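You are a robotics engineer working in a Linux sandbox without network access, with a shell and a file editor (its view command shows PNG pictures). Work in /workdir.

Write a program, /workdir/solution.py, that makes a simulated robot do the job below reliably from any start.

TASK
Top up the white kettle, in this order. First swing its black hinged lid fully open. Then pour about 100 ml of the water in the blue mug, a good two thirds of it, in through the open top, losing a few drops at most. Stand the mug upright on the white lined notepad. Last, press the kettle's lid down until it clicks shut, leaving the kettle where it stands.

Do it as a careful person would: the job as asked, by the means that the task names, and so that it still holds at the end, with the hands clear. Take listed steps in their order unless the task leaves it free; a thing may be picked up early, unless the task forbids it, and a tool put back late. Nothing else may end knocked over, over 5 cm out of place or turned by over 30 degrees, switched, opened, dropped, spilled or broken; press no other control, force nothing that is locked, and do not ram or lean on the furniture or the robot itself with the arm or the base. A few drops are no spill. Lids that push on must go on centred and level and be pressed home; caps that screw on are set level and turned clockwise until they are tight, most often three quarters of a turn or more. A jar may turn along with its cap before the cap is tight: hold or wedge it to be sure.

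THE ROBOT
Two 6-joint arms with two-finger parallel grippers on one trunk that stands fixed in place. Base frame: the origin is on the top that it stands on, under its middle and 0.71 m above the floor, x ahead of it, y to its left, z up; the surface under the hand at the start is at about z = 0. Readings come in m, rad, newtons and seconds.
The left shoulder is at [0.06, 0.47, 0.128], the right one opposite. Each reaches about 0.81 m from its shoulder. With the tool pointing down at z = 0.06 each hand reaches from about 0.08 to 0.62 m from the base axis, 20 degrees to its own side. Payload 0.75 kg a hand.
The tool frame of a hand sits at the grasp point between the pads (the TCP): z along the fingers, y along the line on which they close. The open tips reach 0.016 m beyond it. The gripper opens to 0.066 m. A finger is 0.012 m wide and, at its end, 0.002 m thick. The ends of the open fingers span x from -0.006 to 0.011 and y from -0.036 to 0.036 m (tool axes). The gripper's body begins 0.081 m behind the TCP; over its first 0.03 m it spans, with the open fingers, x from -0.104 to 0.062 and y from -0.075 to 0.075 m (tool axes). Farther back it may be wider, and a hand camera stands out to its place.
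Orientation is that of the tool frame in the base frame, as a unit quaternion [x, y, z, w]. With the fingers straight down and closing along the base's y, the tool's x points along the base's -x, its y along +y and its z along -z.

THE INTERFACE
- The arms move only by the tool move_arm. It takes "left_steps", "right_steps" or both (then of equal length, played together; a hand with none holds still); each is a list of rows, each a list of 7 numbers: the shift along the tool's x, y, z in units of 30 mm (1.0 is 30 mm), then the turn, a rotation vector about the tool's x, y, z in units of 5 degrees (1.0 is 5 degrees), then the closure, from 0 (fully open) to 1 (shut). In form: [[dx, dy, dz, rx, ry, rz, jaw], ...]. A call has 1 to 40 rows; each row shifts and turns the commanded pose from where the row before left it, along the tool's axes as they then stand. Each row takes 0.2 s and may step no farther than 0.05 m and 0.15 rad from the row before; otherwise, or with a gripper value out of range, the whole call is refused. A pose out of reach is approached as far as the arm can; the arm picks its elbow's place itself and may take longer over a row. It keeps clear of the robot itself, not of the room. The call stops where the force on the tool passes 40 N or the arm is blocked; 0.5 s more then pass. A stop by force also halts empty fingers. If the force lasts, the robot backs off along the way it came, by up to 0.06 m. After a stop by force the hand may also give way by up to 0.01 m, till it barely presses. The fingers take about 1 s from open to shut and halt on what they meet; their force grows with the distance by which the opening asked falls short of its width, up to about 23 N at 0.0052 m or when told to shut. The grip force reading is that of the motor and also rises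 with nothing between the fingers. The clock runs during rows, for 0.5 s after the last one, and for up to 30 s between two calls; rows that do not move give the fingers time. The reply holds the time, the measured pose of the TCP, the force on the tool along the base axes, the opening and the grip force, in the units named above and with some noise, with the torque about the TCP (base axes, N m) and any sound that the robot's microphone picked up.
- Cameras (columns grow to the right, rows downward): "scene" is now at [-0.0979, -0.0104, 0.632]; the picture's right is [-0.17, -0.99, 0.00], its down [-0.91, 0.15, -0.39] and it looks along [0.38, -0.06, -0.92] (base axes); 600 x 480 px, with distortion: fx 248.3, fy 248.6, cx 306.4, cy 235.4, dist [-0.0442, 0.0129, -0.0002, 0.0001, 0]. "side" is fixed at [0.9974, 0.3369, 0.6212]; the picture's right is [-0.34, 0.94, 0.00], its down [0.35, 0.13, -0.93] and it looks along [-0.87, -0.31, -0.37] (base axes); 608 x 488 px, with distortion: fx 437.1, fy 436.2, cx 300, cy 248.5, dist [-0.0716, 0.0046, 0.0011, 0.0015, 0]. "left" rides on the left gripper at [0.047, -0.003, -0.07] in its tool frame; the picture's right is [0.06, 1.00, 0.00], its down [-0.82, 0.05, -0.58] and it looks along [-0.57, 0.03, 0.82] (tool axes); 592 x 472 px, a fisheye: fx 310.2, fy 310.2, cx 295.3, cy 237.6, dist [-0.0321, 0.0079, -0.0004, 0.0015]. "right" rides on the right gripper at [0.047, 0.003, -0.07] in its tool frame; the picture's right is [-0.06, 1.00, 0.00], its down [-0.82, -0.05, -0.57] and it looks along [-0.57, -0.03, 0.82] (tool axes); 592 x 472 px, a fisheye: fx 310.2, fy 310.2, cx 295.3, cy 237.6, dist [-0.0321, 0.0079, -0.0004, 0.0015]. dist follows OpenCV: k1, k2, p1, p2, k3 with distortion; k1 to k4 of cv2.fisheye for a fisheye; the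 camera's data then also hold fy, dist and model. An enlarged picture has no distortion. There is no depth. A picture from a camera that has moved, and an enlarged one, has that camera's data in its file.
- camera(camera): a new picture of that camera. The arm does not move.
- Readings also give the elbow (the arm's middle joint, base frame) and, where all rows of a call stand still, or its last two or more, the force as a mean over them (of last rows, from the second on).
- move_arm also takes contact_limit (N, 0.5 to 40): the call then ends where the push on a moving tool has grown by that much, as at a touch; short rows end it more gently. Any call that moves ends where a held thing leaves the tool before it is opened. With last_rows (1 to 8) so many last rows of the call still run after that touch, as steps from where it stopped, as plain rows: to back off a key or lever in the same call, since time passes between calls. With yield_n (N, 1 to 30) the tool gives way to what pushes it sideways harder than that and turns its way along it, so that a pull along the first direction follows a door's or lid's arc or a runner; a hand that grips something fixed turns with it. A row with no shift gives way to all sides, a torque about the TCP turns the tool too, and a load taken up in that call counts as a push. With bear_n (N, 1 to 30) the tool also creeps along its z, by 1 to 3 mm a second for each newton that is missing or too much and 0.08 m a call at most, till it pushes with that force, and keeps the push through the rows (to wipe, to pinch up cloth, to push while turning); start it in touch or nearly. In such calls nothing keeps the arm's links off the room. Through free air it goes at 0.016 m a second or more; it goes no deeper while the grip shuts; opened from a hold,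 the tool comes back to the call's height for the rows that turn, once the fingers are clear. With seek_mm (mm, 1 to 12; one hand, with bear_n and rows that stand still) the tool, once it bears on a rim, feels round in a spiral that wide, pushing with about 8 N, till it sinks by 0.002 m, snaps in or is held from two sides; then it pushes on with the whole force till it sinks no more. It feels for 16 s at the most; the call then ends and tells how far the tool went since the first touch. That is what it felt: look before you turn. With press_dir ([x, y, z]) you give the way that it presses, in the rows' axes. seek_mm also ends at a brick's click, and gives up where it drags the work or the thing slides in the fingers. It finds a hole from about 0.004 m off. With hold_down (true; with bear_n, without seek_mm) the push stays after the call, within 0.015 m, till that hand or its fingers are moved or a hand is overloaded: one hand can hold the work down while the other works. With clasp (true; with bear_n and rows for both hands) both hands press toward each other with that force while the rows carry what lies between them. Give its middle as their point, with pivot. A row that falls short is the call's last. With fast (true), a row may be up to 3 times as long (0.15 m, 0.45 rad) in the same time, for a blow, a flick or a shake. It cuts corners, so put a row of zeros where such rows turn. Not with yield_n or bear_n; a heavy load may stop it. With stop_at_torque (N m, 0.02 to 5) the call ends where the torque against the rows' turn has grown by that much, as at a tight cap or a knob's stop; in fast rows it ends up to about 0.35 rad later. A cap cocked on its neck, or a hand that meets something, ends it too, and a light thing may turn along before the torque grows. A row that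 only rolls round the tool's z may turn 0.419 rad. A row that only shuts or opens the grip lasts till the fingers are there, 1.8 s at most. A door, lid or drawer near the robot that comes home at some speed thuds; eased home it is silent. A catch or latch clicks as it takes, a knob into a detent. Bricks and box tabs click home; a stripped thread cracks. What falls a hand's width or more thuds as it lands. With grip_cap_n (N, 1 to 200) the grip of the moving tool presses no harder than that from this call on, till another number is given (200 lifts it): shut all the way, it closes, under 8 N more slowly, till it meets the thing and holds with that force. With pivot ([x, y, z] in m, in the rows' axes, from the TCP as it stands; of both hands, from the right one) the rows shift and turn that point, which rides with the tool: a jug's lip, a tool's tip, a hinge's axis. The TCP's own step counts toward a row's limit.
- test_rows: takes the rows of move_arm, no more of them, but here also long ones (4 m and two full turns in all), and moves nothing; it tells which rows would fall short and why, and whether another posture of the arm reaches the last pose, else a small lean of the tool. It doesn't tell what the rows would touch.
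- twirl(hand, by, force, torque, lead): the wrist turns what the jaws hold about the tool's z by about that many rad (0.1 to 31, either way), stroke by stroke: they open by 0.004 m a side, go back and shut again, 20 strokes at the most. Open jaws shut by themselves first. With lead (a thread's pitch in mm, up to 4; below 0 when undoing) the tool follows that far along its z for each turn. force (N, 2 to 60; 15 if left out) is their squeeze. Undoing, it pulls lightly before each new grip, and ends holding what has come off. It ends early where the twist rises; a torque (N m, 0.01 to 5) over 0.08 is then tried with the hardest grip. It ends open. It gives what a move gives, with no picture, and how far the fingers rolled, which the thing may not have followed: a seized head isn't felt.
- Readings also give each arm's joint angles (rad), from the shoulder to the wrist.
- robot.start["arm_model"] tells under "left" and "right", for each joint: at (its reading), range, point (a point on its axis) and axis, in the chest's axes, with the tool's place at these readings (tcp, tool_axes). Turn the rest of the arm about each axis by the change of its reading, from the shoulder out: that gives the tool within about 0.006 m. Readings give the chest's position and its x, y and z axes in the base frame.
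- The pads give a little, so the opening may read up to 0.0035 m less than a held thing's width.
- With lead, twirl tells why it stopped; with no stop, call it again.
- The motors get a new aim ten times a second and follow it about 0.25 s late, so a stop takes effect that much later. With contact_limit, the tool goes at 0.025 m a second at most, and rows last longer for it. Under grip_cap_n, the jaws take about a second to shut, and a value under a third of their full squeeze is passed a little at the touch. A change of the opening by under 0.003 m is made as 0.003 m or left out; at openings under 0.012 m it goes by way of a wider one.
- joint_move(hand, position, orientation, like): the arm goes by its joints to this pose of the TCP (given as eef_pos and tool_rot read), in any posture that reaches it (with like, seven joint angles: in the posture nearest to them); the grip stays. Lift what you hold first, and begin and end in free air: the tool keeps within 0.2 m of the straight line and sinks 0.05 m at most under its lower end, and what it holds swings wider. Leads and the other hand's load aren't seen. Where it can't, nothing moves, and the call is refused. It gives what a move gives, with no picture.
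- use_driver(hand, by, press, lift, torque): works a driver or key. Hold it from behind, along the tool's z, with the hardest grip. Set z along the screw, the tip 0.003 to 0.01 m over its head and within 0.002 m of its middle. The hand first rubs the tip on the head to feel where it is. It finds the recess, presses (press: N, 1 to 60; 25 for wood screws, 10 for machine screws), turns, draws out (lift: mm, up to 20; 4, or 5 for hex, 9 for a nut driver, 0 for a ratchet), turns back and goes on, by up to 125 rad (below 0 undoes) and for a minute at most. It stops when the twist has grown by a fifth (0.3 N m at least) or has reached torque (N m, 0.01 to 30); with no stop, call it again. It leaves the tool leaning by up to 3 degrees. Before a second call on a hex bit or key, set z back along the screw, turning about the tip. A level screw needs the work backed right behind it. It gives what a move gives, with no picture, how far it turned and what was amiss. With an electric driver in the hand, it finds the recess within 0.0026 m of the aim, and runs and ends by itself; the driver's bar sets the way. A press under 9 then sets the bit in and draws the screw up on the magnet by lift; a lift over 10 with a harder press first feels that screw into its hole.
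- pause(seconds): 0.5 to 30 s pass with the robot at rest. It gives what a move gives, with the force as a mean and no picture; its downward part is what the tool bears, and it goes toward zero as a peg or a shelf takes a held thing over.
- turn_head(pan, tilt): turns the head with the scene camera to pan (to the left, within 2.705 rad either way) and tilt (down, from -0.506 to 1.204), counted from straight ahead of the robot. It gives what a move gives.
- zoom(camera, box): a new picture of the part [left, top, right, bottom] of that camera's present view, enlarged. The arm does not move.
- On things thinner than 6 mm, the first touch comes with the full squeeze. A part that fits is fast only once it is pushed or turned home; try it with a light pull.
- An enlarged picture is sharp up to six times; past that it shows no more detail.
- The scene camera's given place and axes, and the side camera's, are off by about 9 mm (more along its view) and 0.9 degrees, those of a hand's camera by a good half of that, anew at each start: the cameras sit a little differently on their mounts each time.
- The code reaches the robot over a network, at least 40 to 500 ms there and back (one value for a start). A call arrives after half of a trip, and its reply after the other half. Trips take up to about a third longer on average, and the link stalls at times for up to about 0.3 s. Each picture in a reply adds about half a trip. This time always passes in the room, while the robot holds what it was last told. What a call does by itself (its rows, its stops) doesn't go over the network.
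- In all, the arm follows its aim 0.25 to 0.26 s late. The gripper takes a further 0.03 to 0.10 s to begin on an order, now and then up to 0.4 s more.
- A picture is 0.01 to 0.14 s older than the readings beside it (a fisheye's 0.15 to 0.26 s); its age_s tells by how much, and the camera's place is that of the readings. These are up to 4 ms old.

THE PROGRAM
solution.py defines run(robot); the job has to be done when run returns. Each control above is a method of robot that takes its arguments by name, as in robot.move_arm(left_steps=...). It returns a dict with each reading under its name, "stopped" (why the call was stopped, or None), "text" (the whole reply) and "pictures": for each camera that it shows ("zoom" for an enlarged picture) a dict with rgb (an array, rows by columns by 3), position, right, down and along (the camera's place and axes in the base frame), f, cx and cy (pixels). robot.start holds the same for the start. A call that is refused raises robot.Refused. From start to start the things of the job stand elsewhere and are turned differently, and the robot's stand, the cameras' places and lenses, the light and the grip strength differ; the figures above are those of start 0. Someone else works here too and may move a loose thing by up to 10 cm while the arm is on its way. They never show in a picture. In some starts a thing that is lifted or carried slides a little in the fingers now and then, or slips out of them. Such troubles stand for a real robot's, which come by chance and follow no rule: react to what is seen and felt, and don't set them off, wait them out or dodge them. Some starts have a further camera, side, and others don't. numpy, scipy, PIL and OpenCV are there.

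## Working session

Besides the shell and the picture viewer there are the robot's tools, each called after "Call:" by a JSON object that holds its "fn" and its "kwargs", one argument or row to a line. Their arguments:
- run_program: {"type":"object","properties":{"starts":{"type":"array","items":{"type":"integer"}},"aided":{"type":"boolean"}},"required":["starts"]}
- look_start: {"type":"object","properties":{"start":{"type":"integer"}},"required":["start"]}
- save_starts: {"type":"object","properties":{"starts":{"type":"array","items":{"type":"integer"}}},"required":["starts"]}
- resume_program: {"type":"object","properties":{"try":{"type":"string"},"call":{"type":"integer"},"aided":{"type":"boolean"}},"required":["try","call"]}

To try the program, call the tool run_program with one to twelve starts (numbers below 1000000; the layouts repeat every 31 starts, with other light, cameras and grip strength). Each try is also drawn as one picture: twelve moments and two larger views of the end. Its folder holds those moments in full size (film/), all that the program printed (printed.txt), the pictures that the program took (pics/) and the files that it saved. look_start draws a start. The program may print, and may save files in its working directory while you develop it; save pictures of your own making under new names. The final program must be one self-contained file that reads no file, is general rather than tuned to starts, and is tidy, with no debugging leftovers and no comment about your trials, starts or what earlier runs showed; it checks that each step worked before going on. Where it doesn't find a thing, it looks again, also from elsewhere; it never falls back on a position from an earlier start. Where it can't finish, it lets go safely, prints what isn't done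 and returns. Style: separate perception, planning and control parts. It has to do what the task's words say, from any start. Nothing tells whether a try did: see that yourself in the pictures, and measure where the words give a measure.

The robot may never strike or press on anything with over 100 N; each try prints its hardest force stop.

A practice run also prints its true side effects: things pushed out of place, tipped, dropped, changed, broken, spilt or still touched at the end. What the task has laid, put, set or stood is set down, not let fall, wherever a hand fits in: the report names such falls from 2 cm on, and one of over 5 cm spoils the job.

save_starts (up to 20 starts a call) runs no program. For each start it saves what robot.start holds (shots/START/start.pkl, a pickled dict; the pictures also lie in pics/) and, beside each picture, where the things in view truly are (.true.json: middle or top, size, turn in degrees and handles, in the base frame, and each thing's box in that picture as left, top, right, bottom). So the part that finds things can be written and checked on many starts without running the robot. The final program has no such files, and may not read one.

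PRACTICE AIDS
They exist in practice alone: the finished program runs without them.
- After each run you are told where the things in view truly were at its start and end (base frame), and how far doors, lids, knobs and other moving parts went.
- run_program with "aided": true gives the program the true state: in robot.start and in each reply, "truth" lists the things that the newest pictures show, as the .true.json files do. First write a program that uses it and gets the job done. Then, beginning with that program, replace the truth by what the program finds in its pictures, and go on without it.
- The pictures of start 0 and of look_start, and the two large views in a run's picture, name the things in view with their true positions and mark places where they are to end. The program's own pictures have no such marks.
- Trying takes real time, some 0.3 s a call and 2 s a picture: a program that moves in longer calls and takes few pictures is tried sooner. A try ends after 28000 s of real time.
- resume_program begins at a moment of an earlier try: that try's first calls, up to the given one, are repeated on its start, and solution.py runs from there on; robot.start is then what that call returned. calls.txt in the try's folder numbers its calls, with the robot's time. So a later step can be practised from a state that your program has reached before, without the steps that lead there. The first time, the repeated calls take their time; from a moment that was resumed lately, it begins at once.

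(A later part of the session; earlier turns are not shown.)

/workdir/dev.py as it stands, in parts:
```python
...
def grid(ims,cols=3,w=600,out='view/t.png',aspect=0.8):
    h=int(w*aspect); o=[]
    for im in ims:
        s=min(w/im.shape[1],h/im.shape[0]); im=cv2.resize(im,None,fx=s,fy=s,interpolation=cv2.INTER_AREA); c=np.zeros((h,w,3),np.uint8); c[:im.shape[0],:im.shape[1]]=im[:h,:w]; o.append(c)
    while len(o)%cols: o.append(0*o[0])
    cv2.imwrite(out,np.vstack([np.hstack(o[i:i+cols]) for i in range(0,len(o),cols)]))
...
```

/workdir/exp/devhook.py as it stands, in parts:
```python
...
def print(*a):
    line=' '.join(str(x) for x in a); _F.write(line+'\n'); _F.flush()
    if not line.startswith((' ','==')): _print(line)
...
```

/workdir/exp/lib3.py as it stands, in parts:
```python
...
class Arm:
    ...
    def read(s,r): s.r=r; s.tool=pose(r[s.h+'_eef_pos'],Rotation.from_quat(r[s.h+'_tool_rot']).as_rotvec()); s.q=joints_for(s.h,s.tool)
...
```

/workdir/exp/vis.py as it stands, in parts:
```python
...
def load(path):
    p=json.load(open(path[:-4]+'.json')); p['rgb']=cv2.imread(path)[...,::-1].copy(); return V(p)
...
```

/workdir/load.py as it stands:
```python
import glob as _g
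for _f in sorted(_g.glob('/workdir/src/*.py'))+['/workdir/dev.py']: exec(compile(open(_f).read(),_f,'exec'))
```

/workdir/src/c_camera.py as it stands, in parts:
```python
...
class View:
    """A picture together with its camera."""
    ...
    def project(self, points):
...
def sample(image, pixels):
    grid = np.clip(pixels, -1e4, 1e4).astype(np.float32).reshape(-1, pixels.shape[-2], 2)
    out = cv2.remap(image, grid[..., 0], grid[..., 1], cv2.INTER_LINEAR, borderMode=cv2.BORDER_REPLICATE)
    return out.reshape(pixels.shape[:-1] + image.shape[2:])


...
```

Call:
{"fn": "run_program", "kwargs": {
  "starts": [10,11,12,13,14,16,17,19,20,21],
  "aided": true
}}

```text
start 10: the program ran to its end; ended at 211 s after 94 calls; force stops 0; side effects: none; picture: runs/020_start10/film.png
truly, at the start (base frame, m): kettle lid middle [0.222, -0.122, 0.199], turned to -0.0 degrees (shut 0.0, open 82.0); mug middle [0.049, -0.269, 0.048], turned 109.0 degrees; kettle middle [0.223, -0.15, 0.098], turned -86.0 degrees; scribble pad middle [0.349, -0.432, 0.005], turned -91.0 degrees; grey rollerball pen middle [0.334, 0.465, 0.005], turned -92.0 degrees; thick black marker middle [0.332, 0.403, 0.008], turned -97.0 degrees; olive gel pen middle [0.333, 0.429, 0.004], turned -94.0 degrees; pen holder middle [0.477, 0.475, 0.051], turned -84.0 degrees; long double marker cap middle [0.302, 0.383, 0.006], turned 81.0 degrees; black brush pen middle [0.373, 0.384, 0.005], turned -98.0 degrees; broad pen nib middle [0.276, 0.366, 0.004], turned to 0.0 degrees (shut 0.0, open 2.0); black double marker middle [0.367, 0.372, 0.005], turned -99.0 degrees; peach gel pen middle [0.346, 0.365, 0.005], turned -99.0 degrees; aqua click pen middle [0.399,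 0.406, 0.005], turned -104.0 degrees; grey twin-tip pen middle [0.337, 0.356, 0.004], turned -100.0 degrees; black sign pen middle [0.357, 0.339, 0.005], turned -99.0 degrees
truly, at the end (base frame, m): kettle lid middle [0.222, -0.123, 0.199], turned to -0.0 degrees (shut 0.0, open 82.0); mug middle [0.371, -0.429, 0.058], turned 20.0 degrees; kettle middle [0.223, -0.151, 0.098], turned -85.0 degrees; scribble pad middle [0.349, -0.432, 0.005], turned -91.0 degrees; grey rollerball pen middle [0.334, 0.465, 0.005], turned -92.0 degrees; thick black marker middle [0.332, 0.403, 0.008], turned -97.0 degrees; olive gel pen middle [0.333, 0.429, 0.004], turned -94.0 degrees; pen holder middle [0.477, 0.475, 0.051], turned -84.0 degrees; long double marker cap middle [0.302, 0.383, 0.006], turned 81.0 degrees; black brush pen middle [0.373, 0.384, 0.005], turned -98.0 degrees; broad pen nib middle [0.276, 0.366, 0.004], turned to 0.0 degrees (shut 0.0, open 2.0); black double marker middle [0.367, 0.372, 0.005], turned -99.0 degrees; peach gel pen middle [0.346, 0.365, 0.005], turned -99.0 degrees; aqua click pen middle [0.399, 0.406, 0.005], turned -104.0 degrees; grey twin-tip pen middle [0.337, 0.356, 0.004], turned -100.0 degrees; black sign pen middle [0.357, 0.339, 0.005], turned -99.0 degrees
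truly, parts that move: kettle lid turns from 0 (shut) to 82 (open) degrees: -0 at the start, -0 to 82 on the way, -0 at the end; broad pen nib turns from 0 (shut) to 2 (open) degrees: 0 at the start, 0 to 0 on the way, 0 at the end; kettle switch turns from 0 (shut) to 14 (open) degrees: -0 at the start, -0 to -0 on the way, 0 at the end; right table drawer slides from 0 (shut) to 280 (open) mm: 0 at the start, 0 to 0 on the way, 0 at the end
poured about 100 of 137 ml
Done.
clock 208.6 cpu 41.415566053

start 11: the program ran to its end; ended at 180 s after 93 calls; force stops 0; side effects: none; picture: runs/020_start11/film.png
truly, at the start (base frame, m): kettle lid middle [0.257, -0.018, 0.199], turned to -0.0 degrees (shut 0.0, open 82.0); mug middle [0.085, -0.209, 0.048], turned -66.0 degrees; kettle middle [0.25, 0.009, 0.098], turned 107.0 degrees; scribble pad middle [0.333, -0.326, 0.005], turned 131.0 degrees; long double marker cap middle [0.302, 0.483, 0.006], turned 81.0 degrees; thick black marker middle [0.332, 0.503, 0.008], turned -97.0 degrees; broad pen nib middle [0.276, 0.466, 0.004], turned to 0.0 degrees (shut 0.0, open 2.0); grey twin-tip pen middle [0.337, 0.456, 0.004], turned -100.0 degrees; peach gel pen middle [0.346, 0.465, 0.005], turned -99.0 degrees; black sign pen middle [0.357, 0.439, 0.005], turned -99.0 degrees; black double marker middle [0.367, 0.472, 0.005], turned -99.0 degrees; black brush pen middle [0.373, 0.484, 0.005], turned -98.0 degrees; olive gel pen middle [0.333, 0.529, 0.004], turned -94.0 degrees; frosted gel pen middle [0.3, 0.381, 0.004], turned -97.0 degrees; grey rollerball pen middle [0.334, 0.565, 0.005], turned -92.0 degrees; aqua click pen middle [0.399, 0.506, 0.005], turned -104.0 degrees
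truly, at the end (base frame, m): kettle lid middle [0.258, -0.018, 0.199], turned to -0.0 degrees (shut 0.0, open 82.0); mug middle [0.34, -0.34, 0.058], turned -68.0 degrees; kettle middle [0.25, 0.009, 0.098], turned 107.0 degrees; scribble pad middle [0.333, -0.326, 0.005], turned 131.0 degrees; thick black marker middle [0.332, 0.503, 0.008], turned -97.0 degrees; long double marker cap middle [0.302, 0.483, 0.006], turned 81.0 degrees; broad pen nib middle [0.276, 0.466, 0.004], turned to 0.0 degrees (shut 0.0, open 2.0); grey twin-tip pen middle [0.337, 0.456, 0.004], turned -100.0 degrees; peach gel pen middle [0.346, 0.465, 0.005], turned -99.0 degrees; black double marker middle [0.367, 0.472, 0.005], turned -99.0 degrees; black sign pen middle [0.357, 0.439, 0.005], turned -99.0 degrees; olive gel pen middle [0.333, 0.529, 0.004], turned -94.0 degrees; black brush pen middle [0.373, 0.484, 0.005], turned -98.0 degrees; grey rollerball pen middle [0.334, 0.565, 0.005], turned -92.0 degrees; aqua click pen middle [0.399, 0.506, 0.005], turned -104.0 degrees; wooden pen tray middle [0.285, -0.55, 0.012], turned 0.0 degrees
truly, parts that move: kettle lid turns from 0 (shut) to 82 (open) degrees: -0 at the start, -0 to 82 on the way, -0 at the end; broad pen nib turns from 0 (shut) to 2 (open) degrees: 0 at the start, 0 to 0 on the way, 0 at the end; kettle switch turns from 0 (shut) to 14 (open) degrees: -0 at the start, -0 to -0 on the way, 0 at the end; right table drawer slides from 0 (shut) to 280 (open) mm: 0 at the start, 0 to 0 on the way, 0 at the end
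poured about 98 of 136 ml
Done.
clock 178.4 cpu 39.575746824

start 12: the program ran to its end; ended at 210 s after 99 calls; force stops 0; side effects: none; picture: runs/020_start12/film.png
truly, at the start (base frame, m): kettle lid middle [0.223, -0.018, 0.199], turned to -0.0 degrees (shut 0.0, open 82.0); mug middle [0.115, -0.199, 0.048], turned -51.0 degrees; kettle middle [0.251, -0.013, 0.098], turned 11.0 degrees; scribble pad middle [0.496, -0.368, 0.005], turned 2.0 degrees; thick black marker middle [0.332, 0.503, 0.008], turned -97.0 degrees; long double marker cap middle [0.302, 0.483, 0.006], turned 81.0 degrees; broad pen nib middle [0.276, 0.466, 0.004], turned to 0.0 degrees (shut 0.0, open 2.0); grey twin-tip pen middle [0.337, 0.456, 0.004], turned -100.0 degrees; peach gel pen middle [0.346, 0.465, 0.005], turned -99.0 degrees; black sign pen middle [0.357, 0.439, 0.005], turned -99.0 degrees; black double marker middle [0.367, 0.472, 0.005], turned -99.0 degrees; black brush pen middle [0.373, 0.484, 0.005], turned -98.0 degrees; olive gel pen middle [0.333, 0.529, 0.004], turned -94.0 degrees; frosted gel pen middle [0.3, 0.381, 0.004], turned -97.0 degrees; grey rollerball pen middle [0.334, 0.565, 0.005], turned -92.0 degrees; aqua click pen middle [0.399, 0.506, 0.005], turned -104.0 degrees
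truly, at the end (base frame, m): kettle lid middle [0.223, -0.017, 0.199], turned to -0.0 degrees (shut 0.0, open 82.0); mug middle [0.483, -0.372, 0.058], turned -161.0 degrees; kettle middle [0.251, -0.012, 0.098], turned 11.0 degrees; scribble pad middle [0.496, -0.368, 0.005], turned 2.0 degrees; thick black marker middle [0.332, 0.503, 0.008], turned -97.0 degrees; long double marker cap middle [0.302, 0.483, 0.006], turned 81.0 degrees; broad pen nib middle [0.276, 0.466, 0.004], turned to 0.0 degrees (shut 0.0, open 2.0); grey twin-tip pen middle [0.337, 0.456, 0.004], turned -100.0 degrees; peach gel pen middle [0.346, 0.465, 0.005], turned -99.0 degrees; black sign pen middle [0.357, 0.439, 0.005], turned -99.0 degrees; black double marker middle [0.367, 0.472, 0.005], turned -99.0 degrees; black brush pen middle [0.373, 0.484, 0.005], turned -98.0 degrees; olive gel pen middle [0.333, 0.529, 0.004], turned -94.0 degrees; wooden pen tray middle [0.285, -0.55, 0.012], turned 0.0 degrees; frosted gel pen middle [0.3, 0.381, 0.004], turned -97.0 degrees; grey rollerball pen middle [0.334, 0.565, 0.005], turned -92.0 degrees
truly, parts that move: kettle lid turns from 0 (shut) to 82 (open) degrees: -0 at the start, -0 to 82 on the way, -0 at the end; broad pen nib turns from 0 (shut) to 2 (open) degrees: 0 at the start, 0 to 0 on the way, 0 at the end; kettle switch turns from 0 (shut) to 14 (open) degrees: -0 at the start, -0 to -0 on the way, 0 at the end; right table drawer slides from 0 (shut) to 280 (open) mm: 0 at the start, 0 to 0 on the way, 0 at the end
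poured about 105 of 136 ml
stand_mug: the pad is not where it was
Done.
clock 207.8 cpu 43.30356461

start 13: the program ran to its end; ended at 216 s after 88 calls; force stops 0; side effects: none; picture: runs/020_start13/film.png
truly, at the start (base frame, m): kettle lid middle [0.28, 0.019, 0.199], turned to -0.0 degrees (shut 0.0, open 82.0); mug middle [0.082, -0.212, 0.048], turned -138.0 degrees; kettle middle [0.308, 0.011, 0.098], turned -14.0 degrees; scribble pad middle [0.285, -0.224, 0.005], turned -89.0 degrees; grey twin marker middle [0.324, 0.426, 0.011], turned -88.0 degrees; wooden pen tray middle [0.285, -0.45, 0.012], turned 0.0 degrees; short grey twin marker cap middle [0.26, 0.424, 0.011], turned 92.0 degrees; frosted gel pen middle [0.3, 0.481, 0.004], turned -97.0 degrees; blue gel pen middle [0.29, 0.414, 0.009], turned -89.0 degrees; white gel pen middle [0.286, 0.456, 0.004], turned -90.0 degrees; long grey twin marker cap middle [0.363, 0.427, 0.012], turned -88.0 degrees; black charcoal pencil middle [0.308, 0.441, 0.004], turned -88.0 degrees; red twin marker middle [0.323, 0.432, 0.005], turned -88.0 degrees; blue gel pen cap middle [0.35, 0.416, 0.009], turned -89.0 degrees; red gel pen middle [0.293, 0.42, 0.004], turned -88.0 degrees; short red twin marker cap middle [0.258, 0.43, 0.004], turned 92.0 degrees
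truly, at the end (base frame, m): kettle lid middle [0.28, 0.018, 0.199], turned to -0.0 degrees (shut 0.0, open 82.0); mug middle [0.278, -0.213, 0.058], turned 138.0 degrees; kettle middle [0.307, 0.011, 0.098], turned -14.0 degrees; scribble pad middle [0.285, -0.224, 0.005], turned -89.0 degrees; grey twin marker middle [0.324, 0.426, 0.011], turned -88.0 degrees; wooden pen tray middle [0.285, -0.45, 0.012], turned 0.0 degrees; short grey twin marker cap middle [0.26, 0.424, 0.011], turned 92.0 degrees; frosted gel pen middle [0.3, 0.481, 0.004], turned -97.0 degrees; blue gel pen middle [0.29, 0.414, 0.009], turned -89.0 degrees; white gel pen middle [0.286, 0.456, 0.004], turned -90.0 degrees; long grey twin marker cap middle [0.363, 0.427, 0.012], turned -88.0 degrees; black charcoal pencil middle [0.308, 0.441, 0.004], turned -88.0 degrees; red twin marker middle [0.323, 0.432, 0.005], turned -88.0 degrees; blue gel pen cap middle [0.35, 0.416, 0.009], turned -89.0 degrees; red gel pen middle [0.293, 0.42, 0.004], turned -88.0 degrees; short red twin marker cap middle [0.258, 0.43, 0.004], turned 92.0 degrees
truly, parts that move: kettle lid turns from 0 (shut) to 82 (open) degrees: -0 at the start, -0 to 82 on the way, -0 at the end; kettle switch turns from 0 (shut) to 14 (open) degrees: -0 at the start, -0 to -0 on the way, 0 at the end; right table drawer slides from 0 (shut) to 280 (open) mm: 0 at the start, 0 to 0 on the way, 0 at the end
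poured about 102 of 136 ml
Done.
clock 210.7 cpu 39.133139514

start 14: the program ran to its end; ended at 217 s after 93 calls; force stops 0; side effects: mug tipped; spilled 125 ml or g; something was spilt; picture: runs/020_start14/film.png
truly, at the start (base frame, m): kettle lid middle [0.392, 0.072, 0.199], turned to -0.0 degrees (shut 0.0, open 82.0); mug middle [0.032, -0.156, 0.048], turned 92.0 degrees; kettle middle [0.365, 0.065, 0.098], turned -164.0 degrees; scribble pad middle [0.243, -0.255, 0.005], turned -72.0 degrees; grey twin marker middle [0.324, 0.426, 0.011], turned -88.0 degrees; wooden pen tray middle [0.285, -0.45, 0.012], turned 0.0 degrees; short grey twin marker cap middle [0.26, 0.424, 0.011], turned 92.0 degrees; frosted gel pen middle [0.3, 0.481, 0.004], turned -97.0 degrees; blue gel pen middle [0.29, 0.414, 0.009], turned -89.0 degrees; white gel pen middle [0.286, 0.456, 0.004], turned -90.0 degrees; long grey twin marker cap middle [0.363, 0.427, 0.012], turned -88.0 degrees; black charcoal pencil middle [0.308, 0.441, 0.004], turned -88.0 degrees; red twin marker middle [0.323, 0.432, 0.005], turned -88.0 degrees; white gel pen cap middle [0.34, 0.456, 0.004], turned -90.0 degrees; blue gel pen cap middle [0.35, 0.416, 0.009], turned -89.0 degrees; red gel pen middle [0.293, 0.42, 0.004], turned -88.0 degrees
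truly, at the end (base frame, m): kettle lid middle [0.344, 0.059, 0.256], turned to 82.0 degrees (shut 0.0, open 82.0); mug middle [0.173, -0.121, 0.033], turned 72.0 degrees; kettle middle [0.365, 0.065, 0.098], turned -164.0 degrees; scribble pad middle [0.243, -0.255, 0.005], turned -72.0 degrees; grey twin marker middle [0.324, 0.426, 0.011], turned -88.0 degrees; short grey twin marker cap middle [0.26, 0.424, 0.011], turned 92.0 degrees; blue gel pen middle [0.29, 0.414, 0.009], turned -89.0 degrees; wooden pen tray middle [0.285, -0.45, 0.012], turned 0.0 degrees; frosted gel pen middle [0.3, 0.481, 0.004], turned -97.0 degrees; white gel pen middle [0.286, 0.456, 0.004], turned -90.0 degrees; black charcoal pencil middle [0.308, 0.441, 0.004], turned -88.0 degrees; long grey twin marker cap middle [0.363, 0.427, 0.012], turned -88.0 degrees; white gel pen cap middle [0.34, 0.456, 0.004], turned -90.0 degrees; blue gel pen cap middle [0.35, 0.416, 0.009], turned -89.0 degrees; red gel pen middle [0.293, 0.42, 0.004], turned -88.0 degrees; dark sketching pencil middle [0.319, 0.409, 0.004], turned -90.0 degrees
truly, parts that move: kettle lid turns from 0 (shut) to 82 (open) degrees: -0 at the start, -0 to 82 on the way, 82 at the end; kettle switch turns from 0 (shut) to 14 (open) degrees: -0 at the start, -0 to -0 on the way, 0 at the end; right table drawer slides from 0 (shut) to 280 (open) mm: 0 at the start, 0 to 0 on the way, 0 at the end
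pour_water: the right arm was stopped: stopped in row 14 (right hand): the held thing left the tool; the commanded pose is now the measured one
pour_water: the mug is not to be seen
pour_water: the mug is not to be seen
pour_water: the mug is not to be seen
pour_water: the mug is not to be seen
pour_water: the mug is not to be seen
Not done: pour the water, stand the mug on the pad, shut the lid, check the work
clock 216.9 cpu 108.163848852

start 16: the program ran to its end; ended at 298 s after 143 calls; force stops 0; side effects: none; picture: runs/020_start16/film.png
truly, at the start (base frame, m): kettle lid middle [0.256, 0.123, 0.199], turned to -0.0 degrees (shut 0.0, open 82.0); mug middle [0.026, -0.14, 0.048], turned 64.0 degrees; kettle middle [0.238, 0.102, 0.098], turned -130.0 degrees; scribble pad middle [0.33, -0.198, 0.005], turned 134.0 degrees; grey twin marker middle [0.324, 0.426, 0.011], turned -88.0 degrees; wooden pen tray middle [0.285, -0.45, 0.012], turned 0.0 degrees; short grey twin marker cap middle [0.26, 0.424, 0.011], turned 92.0 degrees; blue gel pen middle [0.29, 0.414, 0.009], turned -89.0 degrees; frosted gel pen middle [0.3, 0.481, 0.004], turned -97.0 degrees; white gel pen middle [0.286, 0.456, 0.004], turned -90.0 degrees; long grey twin marker cap middle [0.363, 0.427, 0.012], turned -88.0 degrees; black charcoal pencil middle [0.308, 0.441, 0.004], turned -88.0 degrees; red twin marker middle [0.323, 0.432, 0.005], turned -88.0 degrees; white gel pen cap middle [0.34, 0.456, 0.004], turned -90.0 degrees; blue gel pen cap middle [0.35, 0.416, 0.009], turned -89.0 degrees; red gel pen middle [0.293, 0.42, 0.004], turned -88.0 degrees
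truly, at the end (base frame, m): kettle lid middle [0.257, 0.123, 0.199], turned to -0.0 degrees (shut 0.0, open 82.0); mug middle [0.335, -0.185, 0.058], turned 120.0 degrees; kettle middle [0.238, 0.102, 0.098], turned -130.0 degrees; scribble pad middle [0.33, -0.198, 0.005], turned 134.0 degrees; grey twin marker middle [0.324, 0.426, 0.011], turned -88.0 degrees; short grey twin marker cap middle [0.26, 0.424, 0.011], turned 92.0 degrees; frosted gel pen middle [0.3, 0.481, 0.004], turned -97.0 degrees; blue gel pen middle [0.29, 0.414, 0.009], turned -89.0 degrees; white gel pen middle [0.286, 0.456, 0.004], turned -90.0 degrees; black charcoal pencil middle [0.308, 0.441, 0.004], turned -88.0 degrees; long grey twin marker cap middle [0.363, 0.427, 0.012], turned -88.0 degrees; red twin marker middle [0.323, 0.432, 0.005], turned -88.0 degrees; blue gel pen cap middle [0.35, 0.416, 0.009], turned -89.0 degrees; red gel pen middle [0.293, 0.42, 0.004], turned -88.0 degrees; wooden pen tray middle [0.285, -0.45, 0.012], turned 0.0 degrees; dark sketching pencil middle [0.319, 0.409, 0.004], turned -90.0 degrees
truly, parts that move: kettle lid turns from 0 (shut) to 82 (open) degrees: -0 at the start, -0 to 82 on the way, -0 at the end; kettle switch turns from 0 (shut) to 14 (open) degrees: -0 at the start, -0 to -0 on the way, 0 at the end; right table drawer slides from 0 (shut) to 280 (open) mm: 0 at the start, 0 to 0 on the way, 0 at the end
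poured about 102 of 135 ml
Done.
clock 295.4 cpu 48.134266287

start 17: the program ran to its end; ended at 351 s after 132 calls; force stops 0; side effects: none; picture: runs/020_start17/film.png
truly, at the start (base frame, m): kettle lid middle [0.179, 0.111, 0.199], turned to -0.0 degrees (shut 0.0, open 82.0); mug middle [0.008, -0.211, 0.048], turned -153.0 degrees; kettle middle [0.207, 0.116, 0.098], turned 10.0 degrees; scribble pad middle [0.202, -0.246, 0.005], turned -172.0 degrees; grey twin marker middle [0.324, 0.426, 0.011], turned -88.0 degrees; wooden pen tray middle [0.285, -0.45, 0.012], turned 0.0 degrees; short grey twin marker cap middle [0.26, 0.424, 0.011], turned 92.0 degrees; blue gel pen middle [0.29, 0.414, 0.009], turned -89.0 degrees; frosted gel pen middle [0.3, 0.481, 0.004], turned -97.0 degrees; white gel pen middle [0.286, 0.456, 0.004], turned -90.0 degrees; long grey twin marker cap middle [0.363, 0.427, 0.012], turned -88.0 degrees; black charcoal pencil middle [0.308, 0.441, 0.004], turned -88.0 degrees; red twin marker middle [0.323, 0.432, 0.005], turned -88.0 degrees; white gel pen cap middle [0.34, 0.456, 0.004], turned -90.0 degrees; blue gel pen cap middle [0.35, 0.416, 0.009], turned -89.0 degrees; red gel pen middle [0.293, 0.42, 0.004], turned -88.0 degrees
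truly, at the end (base frame, m): kettle lid middle [0.228, 0.12, 0.256], turned to 82.0 degrees (shut 0.0, open 82.0); mug middle [0.175, -0.232, 0.058], turned 96.0 degrees; kettle middle [0.207, 0.115, 0.098], turned 10.0 degrees; scribble pad middle [0.202, -0.246, 0.005], turned -172.0 degrees; grey twin marker middle [0.324, 0.426, 0.011], turned -88.0 degrees; wooden pen tray middle [0.285, -0.45, 0.012], turned 0.0 degrees; short grey twin marker cap middle [0.26, 0.424, 0.011], turned 92.0 degrees; frosted gel pen middle [0.3, 0.481, 0.004], turned -97.0 degrees; blue gel pen middle [0.29, 0.414, 0.009], turned -89.0 degrees; white gel pen middle [0.286, 0.456, 0.004], turned -90.0 degrees; black charcoal pencil middle [0.308, 0.441, 0.004], turned -88.0 degrees; long grey twin marker cap middle [0.363, 0.427, 0.012], turned -88.0 degrees; red twin marker middle [0.323, 0.432, 0.005], turned -88.0 degrees; white gel pen cap middle [0.34, 0.456, 0.004], turned -90.0 degrees; blue gel pen cap middle [0.35, 0.416, 0.009], turned -89.0 degrees; red gel pen middle [0.293, 0.42, 0.004], turned -88.0 degrees
truly, parts that move: kettle lid turns from 0 (shut) to 82 (open) degrees: -0 at the start, -0 to 82 on the way, 82 at the end; kettle switch turns from 0 (shut) to 14 (open) degrees: -0 at the start, -0 to -0 on the way, 0 at the end; right table drawer slides from 0 (shut) to 280 (open) mm: 0 at the start, 0 to 0 on the way, 0 at the end
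pour_water: the kettle is not where it was
pour_water: the kettle is not where it was
pour_water: the kettle is not where it was
pour_water: the kettle is not where it was
pour_water: the kettle is not where it was
pour_water: the kettle is not where it was
Not done: pour the water, stand the mug on the pad, shut the lid, check the work
clock 351.0 cpu 122.155763791

start 19: the program ran to its end; ended at 304 s after 145 calls; force stops 0; side effects: none; picture: runs/020_start19/film.png
truly, at the start (base frame, m): kettle lid middle [0.348, 0.129, 0.199], turned to -0.0 degrees (shut 0.0, open 82.0); mug middle [0.115, -0.143, 0.048], turned 166.0 degrees; kettle middle [0.337, 0.103, 0.098], turned -113.0 degrees; scribble pad middle [0.326, -0.241, 0.005], turned -150.0 degrees; grey twin marker middle [0.324, 0.426, 0.011], turned -88.0 degrees; short grey twin marker cap middle [0.26, 0.424, 0.011], turned 92.0 degrees; wooden pen tray middle [0.285, -0.45, 0.012], turned 0.0 degrees; blue gel pen middle [0.29, 0.414, 0.009], turned -89.0 degrees; frosted gel pen middle [0.3, 0.481, 0.004], turned -97.0 degrees; white gel pen middle [0.286, 0.456, 0.004], turned -90.0 degrees; long grey twin marker cap middle [0.363, 0.427, 0.012], turned -88.0 degrees; black charcoal pencil middle [0.308, 0.441, 0.004], turned -88.0 degrees; red twin marker middle [0.323, 0.432, 0.005], turned -88.0 degrees; white gel pen cap middle [0.34, 0.456, 0.004], turned -90.0 degrees; blue gel pen cap middle [0.35, 0.416, 0.009], turned -89.0 degrees; red gel pen middle [0.293, 0.42, 0.004], turned -88.0 degrees
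truly, at the end (base frame, m): kettle lid middle [0.348, 0.129, 0.199], turned to -0.0 degrees (shut 0.0, open 82.0); mug middle [0.308, -0.232, 0.058], turned 114.0 degrees; kettle middle [0.337, 0.103, 0.098], turned -113.0 degrees; scribble pad middle [0.326, -0.241, 0.005], turned -150.0 degrees; grey twin marker middle [0.324, 0.426, 0.011], turned -88.0 degrees; short grey twin marker cap middle [0.26, 0.424, 0.011], turned 92.0 degrees; frosted gel pen middle [0.3, 0.481, 0.004], turned -97.0 degrees; blue gel pen middle [0.29, 0.414, 0.009], turned -89.0 degrees; white gel pen middle [0.286, 0.456, 0.004], turned -90.0 degrees; long grey twin marker cap middle [0.363, 0.427, 0.012], turned -88.0 degrees; black charcoal pencil middle [0.308, 0.441, 0.004], turned -88.0 degrees; wooden pen tray middle [0.285, -0.45, 0.012], turned 0.0 degrees; red twin marker middle [0.323, 0.432, 0.005], turned -88.0 degrees; white gel pen cap middle [0.34, 0.456, 0.004], turned -90.0 degrees; blue gel pen cap middle [0.35, 0.416, 0.009], turned -89.0 degrees; red gel pen middle [0.293, 0.42, 0.004], turned -88.0 degrees
truly, parts that move: kettle lid turns from 0 (shut) to 82 (open) degrees: -0 at the start, -0 to 82 on the way, -0 at the end; kettle switch turns from 0 (shut) to 14 (open) degrees: -0 at the start, -0 to -0 on the way, 0 at the end; right table drawer slides from 0 (shut) to 280 (open) mm: 0 at the start, 0 to 0 on the way, 0 at the end
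poured about 106 of 136 ml
Done.
clock 302.7 cpu 48.022331873

start 20: the program ran to its end; ended at 235 s after 98 calls; force stops 0; side effects: mug tipped; spilled 139 ml or g; something was spilt; picture: runs/020_start20/film.png
truly, at the start (base frame, m): kettle lid middle [0.312, 0.013, 0.199], turned to -0.0 degrees (shut 0.0, open 82.0); mug middle [0.105, -0.226, 0.048], turned -114.0 degrees; kettle middle [0.318, 0.041, 0.098], turned 80.0 degrees; scribble pad middle [0.319, -0.269, 0.005], turned -118.0 degrees; wooden pen tray middle [0.285, -0.5, 0.012], turned 0.0 degrees; frosted gel pen middle [0.3, 0.431, 0.004], turned -97.0 degrees; black sign pen middle [0.357, 0.489, 0.005], turned -99.0 degrees; grey twin-tip pen middle [0.337, 0.506, 0.004], turned -100.0 degrees; broad pen nib middle [0.276, 0.516, 0.004], turned to 0.0 degrees (shut 0.0, open 2.0); long double marker cap middle [0.302, 0.533, 0.006], turned 81.0 degrees; peach gel pen middle [0.346, 0.515, 0.005], turned -99.0 degrees; grey twin marker middle [0.324, 0.376, 0.011], turned -88.0 degrees; white gel pen middle [0.286, 0.406, 0.004], turned -90.0 degrees; white gel pen cap middle [0.34, 0.406, 0.004], turned -90.0 degrees; thick black marker middle [0.332, 0.553, 0.008], turned -97.0 degrees; black double marker middle [0.367, 0.522, 0.005], turned -99.0 degrees
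truly, at the end (base frame, m): kettle lid middle [0.321, 0.062, 0.256], turned to 81.7 degrees (shut 0.0, open 82.0); mug middle [-0.044, -0.241, 0.031], turned -82.0 degrees; kettle middle [0.318, 0.041, 0.098], turned 80.0 degrees; scribble pad middle [0.319, -0.269, 0.005], turned -118.0 degrees; wooden pen tray middle [0.285, -0.5, 0.012], turned 0.0 degrees; grey twin-tip pen middle [0.337, 0.506, 0.004], turned -100.0 degrees; black sign pen middle [0.357, 0.489, 0.005], turned -99.0 degrees; frosted gel pen middle [0.3, 0.431, 0.004], turned -97.0 degrees; broad pen nib middle [0.276, 0.516, 0.004], turned to 0.0 degrees (shut 0.0, open 2.0); long double marker cap middle [0.302, 0.533, 0.006], turned 81.0 degrees; peach gel pen middle [0.346, 0.515, 0.005], turned -99.0 degrees; thick black marker middle [0.332, 0.553, 0.008], turned -97.0 degrees; black double marker middle [0.367, 0.522, 0.005], turned -99.0 degrees; white gel pen middle [0.286, 0.406, 0.004], turned -90.0 degrees; grey twin marker middle [0.324, 0.376, 0.011], turned -88.0 degrees; white gel pen cap middle [0.34, 0.406, 0.004], turned -90.0 degrees
truly, parts that move: kettle lid turns from 0 (shut) to 82 (open) degrees: -0 at the start, -0 to 82 on the way, 81.7 at the end; broad pen nib turns from 0 (shut) to 2 (open) degrees: 0 at the start, 0 to 0 on the way, 0 at the end; kettle switch turns from 0 (shut) to 14 (open) degrees: -0 at the start, -0 to -0 on the way, 0 at the end; right table drawer slides from 0 (shut) to 280 (open) mm: 0 at the start, 0 to 0 on the way, 0 at the end
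pour_water: the right arm was stopped: stopped in row 14 (right hand): the held thing left the tool; the commanded pose is now the measured one
pour_water: the mug is not to be seen
pour_water: the mug is not to be seen
pour_water: the mug is not to be seen
pour_water: the mug is not to be seen
pour_water: the mug is not to be seen
Not done: pour the water, stand the mug on the pad, shut the lid, check the work
clock 234.9 cpu 114.377815133

start 21: the program ran to its end; ended at 314 s after 159 calls; force stops 0; side effects: spilled 19 ml or g; something was spilt; picture: runs/020_start21/film.png
truly, at the start (base frame, m): kettle lid middle [0.438, 0.138, 0.199], turned to -0.0 degrees (shut 0.0, open 82.0); mug middle [0.052, -0.106, 0.048], turned 174.0 degrees; kettle middle [0.466, 0.13, 0.098], turned -14.0 degrees; scribble pad middle [0.405, -0.2, 0.005], turned 105.0 degrees; grey twin marker middle [0.324, 0.426, 0.011], turned -88.0 degrees; wooden pen tray middle [0.285, -0.45, 0.012], turned 0.0 degrees; short grey twin marker cap middle [0.26, 0.424, 0.011], turned 92.0 degrees; frosted gel pen middle [0.3, 0.481, 0.004], turned -97.0 degrees; blue gel pen middle [0.29, 0.414, 0.009], turned -89.0 degrees; white gel pen middle [0.286, 0.456, 0.004], turned -90.0 degrees; long grey twin marker cap middle [0.363, 0.427, 0.012], turned -88.0 degrees; black charcoal pencil middle [0.308, 0.441, 0.004], turned -88.0 degrees; red twin marker middle [0.323, 0.432, 0.005], turned -88.0 degrees; white gel pen cap middle [0.34, 0.456, 0.004], turned -90.0 degrees; blue gel pen cap middle [0.35, 0.416, 0.009], turned -89.0 degrees; red gel pen middle [0.293, 0.42, 0.004], turned -88.0 degrees
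truly, at the end (base frame, m): kettle lid middle [0.438, 0.137, 0.199], turned to -0.0 degrees (shut 0.0, open 82.0); mug middle [0.393, -0.191, 0.058], turned 162.0 degrees; kettle middle [0.465, 0.13, 0.098], turned -13.0 degrees; scribble pad middle [0.405, -0.2, 0.005], turned 105.0 degrees; grey twin marker middle [0.324, 0.426, 0.011], turned -88.0 degrees; wooden pen tray middle [0.285, -0.45, 0.012], turned 0.0 degrees; short grey twin marker cap middle [0.26, 0.424, 0.011], turned 92.0 degrees; blue gel pen middle [0.29, 0.414, 0.009], turned -89.0 degrees; frosted gel pen middle [0.3, 0.481, 0.004], turned -97.0 degrees; white gel pen middle [0.286, 0.456, 0.004], turned -90.0 degrees; black charcoal pencil middle [0.308, 0.441, 0.004], turned -88.0 degrees; red twin marker middle [0.323, 0.432, 0.005], turned -88.0 degrees; long grey twin marker cap middle [0.363, 0.427, 0.012], turned -88.0 degrees; white gel pen cap middle [0.34, 0.456, 0.004], turned -90.0 degrees; red gel pen middle [0.293, 0.42, 0.004], turned -88.0 degrees; blue gel pen cap middle [0.35, 0.416, 0.009], turned -89.0 degrees
truly, parts that move: kettle lid turns from 0 (shut) to 82 (open) degrees: -0 at the start, -0 to 82 on the way, -0 at the end; kettle switch turns from 0 (shut) to 14 (open) degrees: -0 at the start, -0 to -0 on the way, 0 at the end; right table drawer slides from 0 (shut) to 280 (open) mm: 0 at the start, 0 to 0 on the way, 0 at the end
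pour_water: the left arm was stopped: stopped in row 15 (left hand): the held thing left the tool; the commanded pose is now the measured one
poured about 100 of 116 ml
Done.
clock 312.0 cpu 63.392470295
```

```bash
cd /workdir && for s in 14 20 21; do echo "--- $s"; grep -B9 -A8 "left the tool; the commanded" runs/020_start$s/log.txt | head -20 | cut -c1-150; done; cat /tmp/r0.txt | grep -c ok; grep -v " ok " /tmp/r0.txt
```

```text
--- 14
  28 t72 right mug ok 1.00 n82 h1.0 err [-0.5 -1.5 -0.5] tilt 0.0/0
    29 mv r 0.03  [ 0.5  0.5 -0.8  0.1  0.1  0.1]
  30 t75 right mug ok 0.94 n174 hNone err [ 0.8  0.  -0.5] tilt 0.0/0
    31 mv r 0.01  [ 0.4 -0.7  0.2  0.3 -0.   0. ]
  32 t77 right mug ok 0.98 n171 hNone err [ 0.7  0.3 -0.5] tilt 0.0/0
    33 mv r 0.01  [ 0.1 -0.4  1.2 -0.1 -0.1 -0.2]
    34 mv r 0.01  [-1.  -0.1 -0.8 -0.1  0.3  0.4]
    fingers right (0,) 0.0035
  36 t83 right mug ok 1.00 n104 hNone err [ 0.2 -0.4 -1.9] tilt 0.3/0 grip r36.2 z77.1 lean0.4
     ! 37 stopped in row 14 (right hand): the held thing left the tool; the commanded pose is now the measured one
pour_water: the right arm was stopped: stopped in row 14 (right hand): the held thing left the tool; the commanded pose is now the measured one
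== take_stock @37   cpu 26
  38 t88 scene kettle ok 0.91 n138 h0.86 err [-2.7  0.5  0. ] tilt 0.0/0 yaw -0.5 lid 82.0 at [0.365, 0.065] -164.0
  39 t88 scene mug NO 0.00 n0 h0.0 err [-138.7  -32.8   14.5] tilt 0.0/83
    41 mv r 0.03  [-0.3  1.9 -1.7 -0.8  0.  -0.1]
pour_water: the mug is not to be seen
== take_stock @49   cpu 42
  50 t116 scene kettle ok 0.89 n134 h0.78 err [-2.9  0.4  0. ] tilt 0.0/0 yaw -0.5 lid 82.0 at [0.365, 0.065] -164.0
  51 t116 scene mug NO 0.00 n0 h0.0 err [-138.7  -32.8   14.5] tilt 0.0/83
--- 20
    34 mv r 0.03  [ 0.6  0.7  1.1  0.  -0.1 -0.2]
  35 t90 right mug ok 0.82 n93 h1.0 err [-3.6 -9.8 -0.5] tilt 0.0/0
    36 mv r 0.01  [-0.  -1.  -0.1  0.  -0.1 -0.1]
  37 t93 right mug ok 0.91 n166 h1.0 err [-3.8 -8.3 -0.5] tilt 0.0/0
    38 mv r 0.01  [-0.9  0.8 -1.4 -0.1  0.1  0.4]
    39 mv r 0.01  [-0.4  0.5 -0.2 -0.1 -0.   0.2]
    fingers right (0,) 0.0052
  41 t99 right mug ok 0.98 n110 h1.0 err [-4.2 -8.7 -0.1] tilt 0.9/0 grip r36.2 z77.3 lean0.9
     ! 42 heard: thud
     ! 42 stopped in row 14 (right hand): the held thing left the tool; the commanded pose is now the measured one
pour_water: the right arm was stopped: stopped in row 14 (right hand): the held thing left the tool; the commanded pose is now the measured one
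== take_stock @42   cpu 30
  43 t104 scene kettle ok 0.87 n175 h1.0 err [-5.2 -2.1  0. ] tilt 0.0/0 yaw -0.6 lid 81.7 at [0.318, 0.041] 80.0
  44 t104 scene mug NO 0.00 n0 h0.0 err [145.7   8.6  16.5] tilt 0.0/89
    46 mv r 0.03  [-1.6  2.5 -1.1 -0.9  0.1  0.2]
pour_water: the mug is not to be seen
== take_stock @54   cpu 46
  55 t132 scene kettle ok 0.88 n177 h1.0 err [-5.2 -1.8  0. ] tilt 0.0/0 yaw -0.7 lid 81.7 at [0.318, 0.041] 80.0
  56 t132 scene mug NO 0.00 n0 h0.0 err [145.7   8.6  16.5] tilt 0.0/89
--- 21
  55 t114 left mug ok 0.95 n117 h1.0 err [-3.  -1.  -0.5] tilt 0.0/0
    56 mv l 0.03  [-1.   1.   0.6  0.1  0.2 -0.2]
  57 t118 left mug ok 0.93 n183 h1.0 err [-3.7 -1.3 -0.5] tilt 0.0/0
    58 mv l 0.01  [-0.4 -0.9 -1.1  0.1 -0.1  0.1]
  59 t120 left mug ok 0.93 n173 h1.0 err [-3.9 -1.4 -0.5] tilt 0.0/0
    60 mv l 0.01  [-0.9  0.3 -0.4  0.  -0.1  0.2]
    61 mv l 0.01  [ 1.5 -0.1  0.2  0.   0.  -0. ]
    fingers left (0,) 0.005
  63 t125 left mug ok 0.98 n106 h1.0 err [-3.9 -1.3  0.1] tilt 0.4/0 grip r36.3 z77.1 lean0.2
     ! 64 stopped in row 15 (left hand): the held thing left the tool; the commanded pose is now the measured one
pour_water: the left arm was stopped: stopped in row 15 (left hand): the held thing left the tool; the commanded pose is now the measured one
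== take_stock @64   cpu 35
  65 t129 scene kettle NO 0.72 n74 h0.33 err [-5.4  1.   0. ] tilt 0.0/0 yaw -2.3 lid 81.7 at [0.465, 0.13] -13.0
  66 t129 scene kettle ok 0.80 n80 h0.6 err [-4.3 -1.2  0. ] tilt 0.0/0 yaw -0.3 lid 81.7 at [0.465, 0.13] -13.0
  67 t129 scene mug NO 0.16 n11 h0.57 err [23.1 29.7 -0.5] tilt 0.0/0
  68 t129 scene mug ok 0.85 n93 h1.0 err [ 0.7  1.2 -0.5] tilt 0.0/0
  69 t129 scene pad ok 1.00 n48 hNone err [1.1 0.7 0. ] tilt 0.0/0
== pour_water @69   cpu 42
== open_lid @69   cpu 42
114
14 L16 K [-0.07  0.05] FAIL pour_water: there is no spot for the mug that both hands reach picks 1 t40 free 0.23 vias 1 cpu 3  lidl(210,30,30)
60 L5 K [0.04 0.01] FAIL pour_water: neither arm reaches there with the mug picks 0 t17 free 0.30 vias 0 cpu 1  lidl(180,-30,-10)
75 L21 K [0.08 0.02] FAIL open_lid: no hand reaches the lid's knob picks 0 t0 free 9.00 vias 0 cpu 0 
108 L26 K [-0.01 -0.05] FAIL stand_mug: the left arm has no free route picks 2 t124 free 0.02 vias 3 cpu 11  lidl(225,40,40) pourl3.0
116 L5 K [ 0.1  -0.01] FAIL pour_water: neither arm reaches there with the mug picks 0 t17 free 0.30 vias 0 cpu 1  lidl(195,-40,-10)
```

View /workdir/runs/020_start20/film.png

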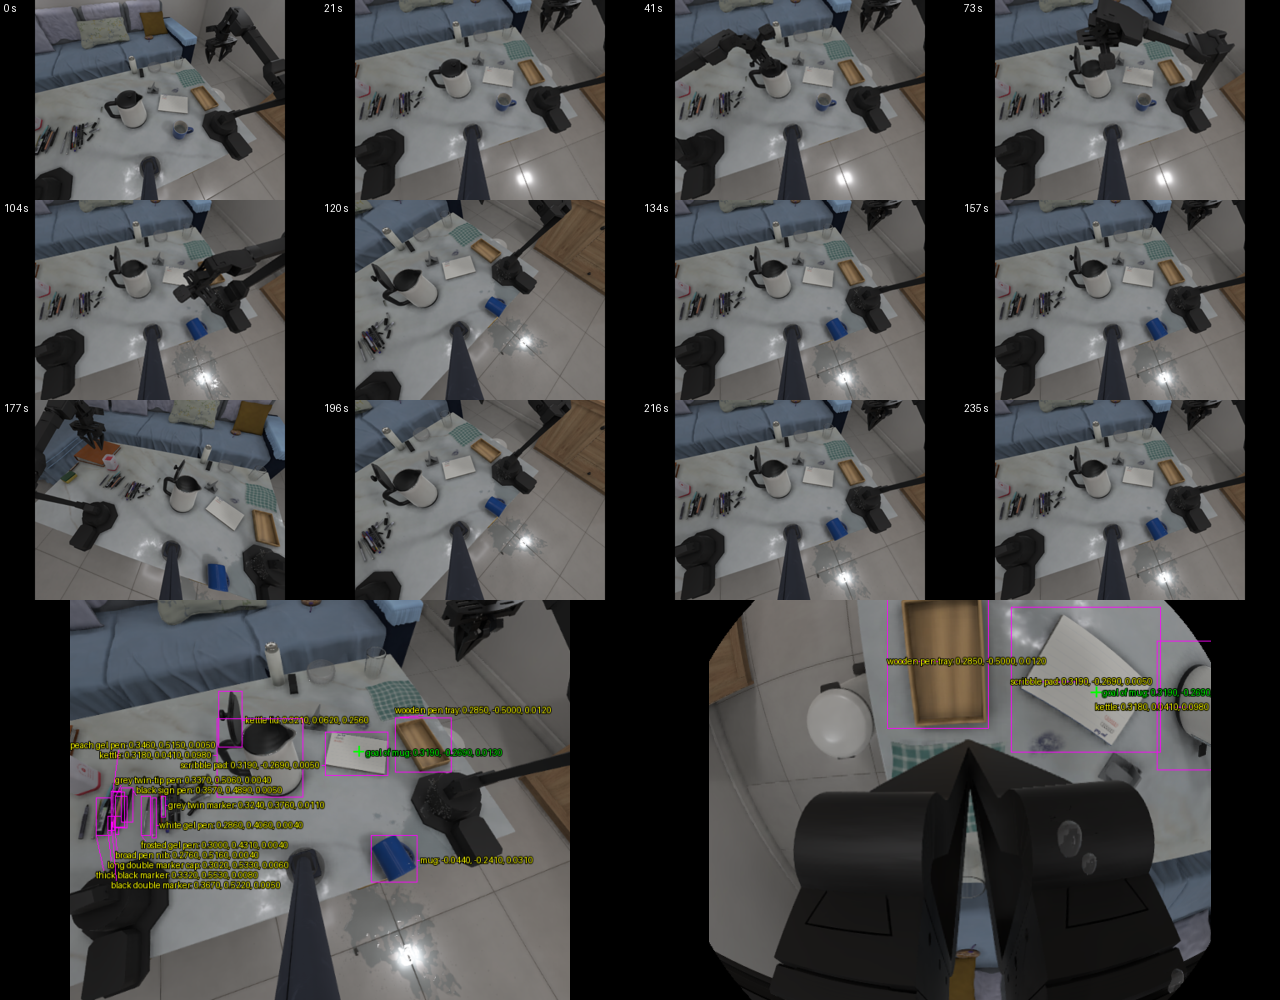

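```bash
cd /workdir && cat runs/018_start21/printed.txt | cut -c1-200; ls runs/018_start21/ runs/018_start21/pics | head -40; for s in 14 20 21; do python - <<E
import pickle
M=pickle.load(open('runs/020_start$s/moves.pkl','rb'))
for i,m in enumerate(M):
    if not m['ok']: print($s,[(k['n'],k['gap'],k['force']) for k in M[i-1:i+1]])
E
done
```

```text
0.005
0 157.6 [0.1402, 0.0189, 0.0822] 0.005 33.1 None [] ([0.166, -0.006, 0.049], 1, [0.0, 0.097])
1 158.4 [0.1401, 0.0189, 0.0886] 0.005 32.9 None [] ([0.166, -0.007, 0.055], 1, [0.007, 0.104])
2 159.3 [0.1406, 0.0177, 0.0942] 0.005 33.0 None [] ([0.166, -0.008, 0.061], 2, [0.012, 0.111])
3 160.2 [0.1404, 0.0177, 0.1005] 0.005 32.9 None [] ([0.166, -0.008, 0.068], 2, [0.018, 0.117])
4 161.0 [0.1413, 0.0183, 0.1077] 0.005 33.0 None [] ([0.167, -0.008, 0.075], 2, [0.025, 0.125])
5 162.0 [0.142, 0.0178, 0.1144] 0.005 32.8 None [] ([0.168, -0.008, 0.082], 3, [0.032, 0.133])
6 162.8 [0.142, 0.0182, 0.1237] 0.005 33.1 None [] ([0.166, -0.007, 0.086], 6, [0.032, 0.141])
7 164.1 [0.1419, 0.0194, 0.1372] 0.0 26.2 stopped in row 1 (right hand): the held thing left the tool; the commanded pose is now the measured one [] ([0.133, 0.009, 0.048], 0, [0.0, 0.095])
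8 165.0 [0.1416, 0.0188, 0.1433] 0.0 25.9 None [] ([0.133, 0.009, 0.048], 0, [0.0, 0.095])
9 165.9 [0.1418, 0.0194, 0.1541] 0.0 25.7 None [] ([0.133, 0.009, 0.048], 0, [0.0, 0.095])
10 166.7 [0.1408, 0.0194, 0.1625] 0.0 25.7 None [] ([0.133, 0.009, 0.048], 0, [0.0, 0.095])
11 167.6 [0.1406, 0.0192, 0.1734] 0.0 25.4 None [] ([0.133, 0.009, 0.048], 0, [0.0, 0.095])
runs/018_start21/:
calls.txt
film
film.png
pics
printed.txt
solution.py

runs/018_start21/pics:
106_right.json
106_right.png
108_right.json
108_right.png
110_right.json
110_right.png
112_right.json
112_right.png
114_right.json
114_right.png
116_right.json
116_right.png
118_right.json
118_right.png
120_right.json
120_right.png
122_right.json
122_right.png
125_right.json
125_right.png
127_right.json
127_right.png
129_right.json
129_right.png
131_right.json
131_right.png
14 [(35, 0.0035, [0.0, -3.1, 4.8]), (37, 0.0, [0.5, 1.4, 3.5])]
20 [(40, 0.0052, [-0.2, 1.7, 6.1]), (42, 0.0, [0.7, -1.6, -1.2])]
21 [(62, 0.005, [0.0, -4.5, 7.0]), (64, 0.0, [-0.9, 6.5, -3.8])]
```

```bash
cd /workdir && cat > exp/t_clut.py <<'E'
exec(open('load.py').read())
CELL=0.005; xs=np.arange(-0.2,0.8,CELL); ys=np.arange(-0.7,0.7,CELL)
G=np.stack(np.meshgrid(xs,ys,[0],indexing='ij'),-1)[:,:,0]
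ims=[]
for f in sorted(glob.glob('runs/020*/log.pkl'))[:6]:
    L=pickle.load(open(f,'rb')); e=L[0]; v=View(e['pic']); v.pose=e['pose']
    pix=v.project(G); top=sample(v.rgb,pix); 
    un=0
    for im in v.channels:
        val=sample(im,pix); base=cv2.medianBlur(np.clip((val-np.median(val))*20+128,0,255).astype(np.uint8),41); base=(base-128.)/20+np.median(val)
        un=un+np.abs(val-base)
    a=cv2.resize(top[::-1,::-1,::-1],None,fx=2,fy=2); b=cv2.resize(cv2.applyColorMap(np.clip(un*128,0,255).astype(np.uint8),cv2.COLORMAP_JET)[::-1,::-1],None,fx=2,fy=2)
    ims+=[a,b]
grid(ims,4,450,aspect=0.72)
E
python exp/t_clut.py
```

```text
(no output)
```

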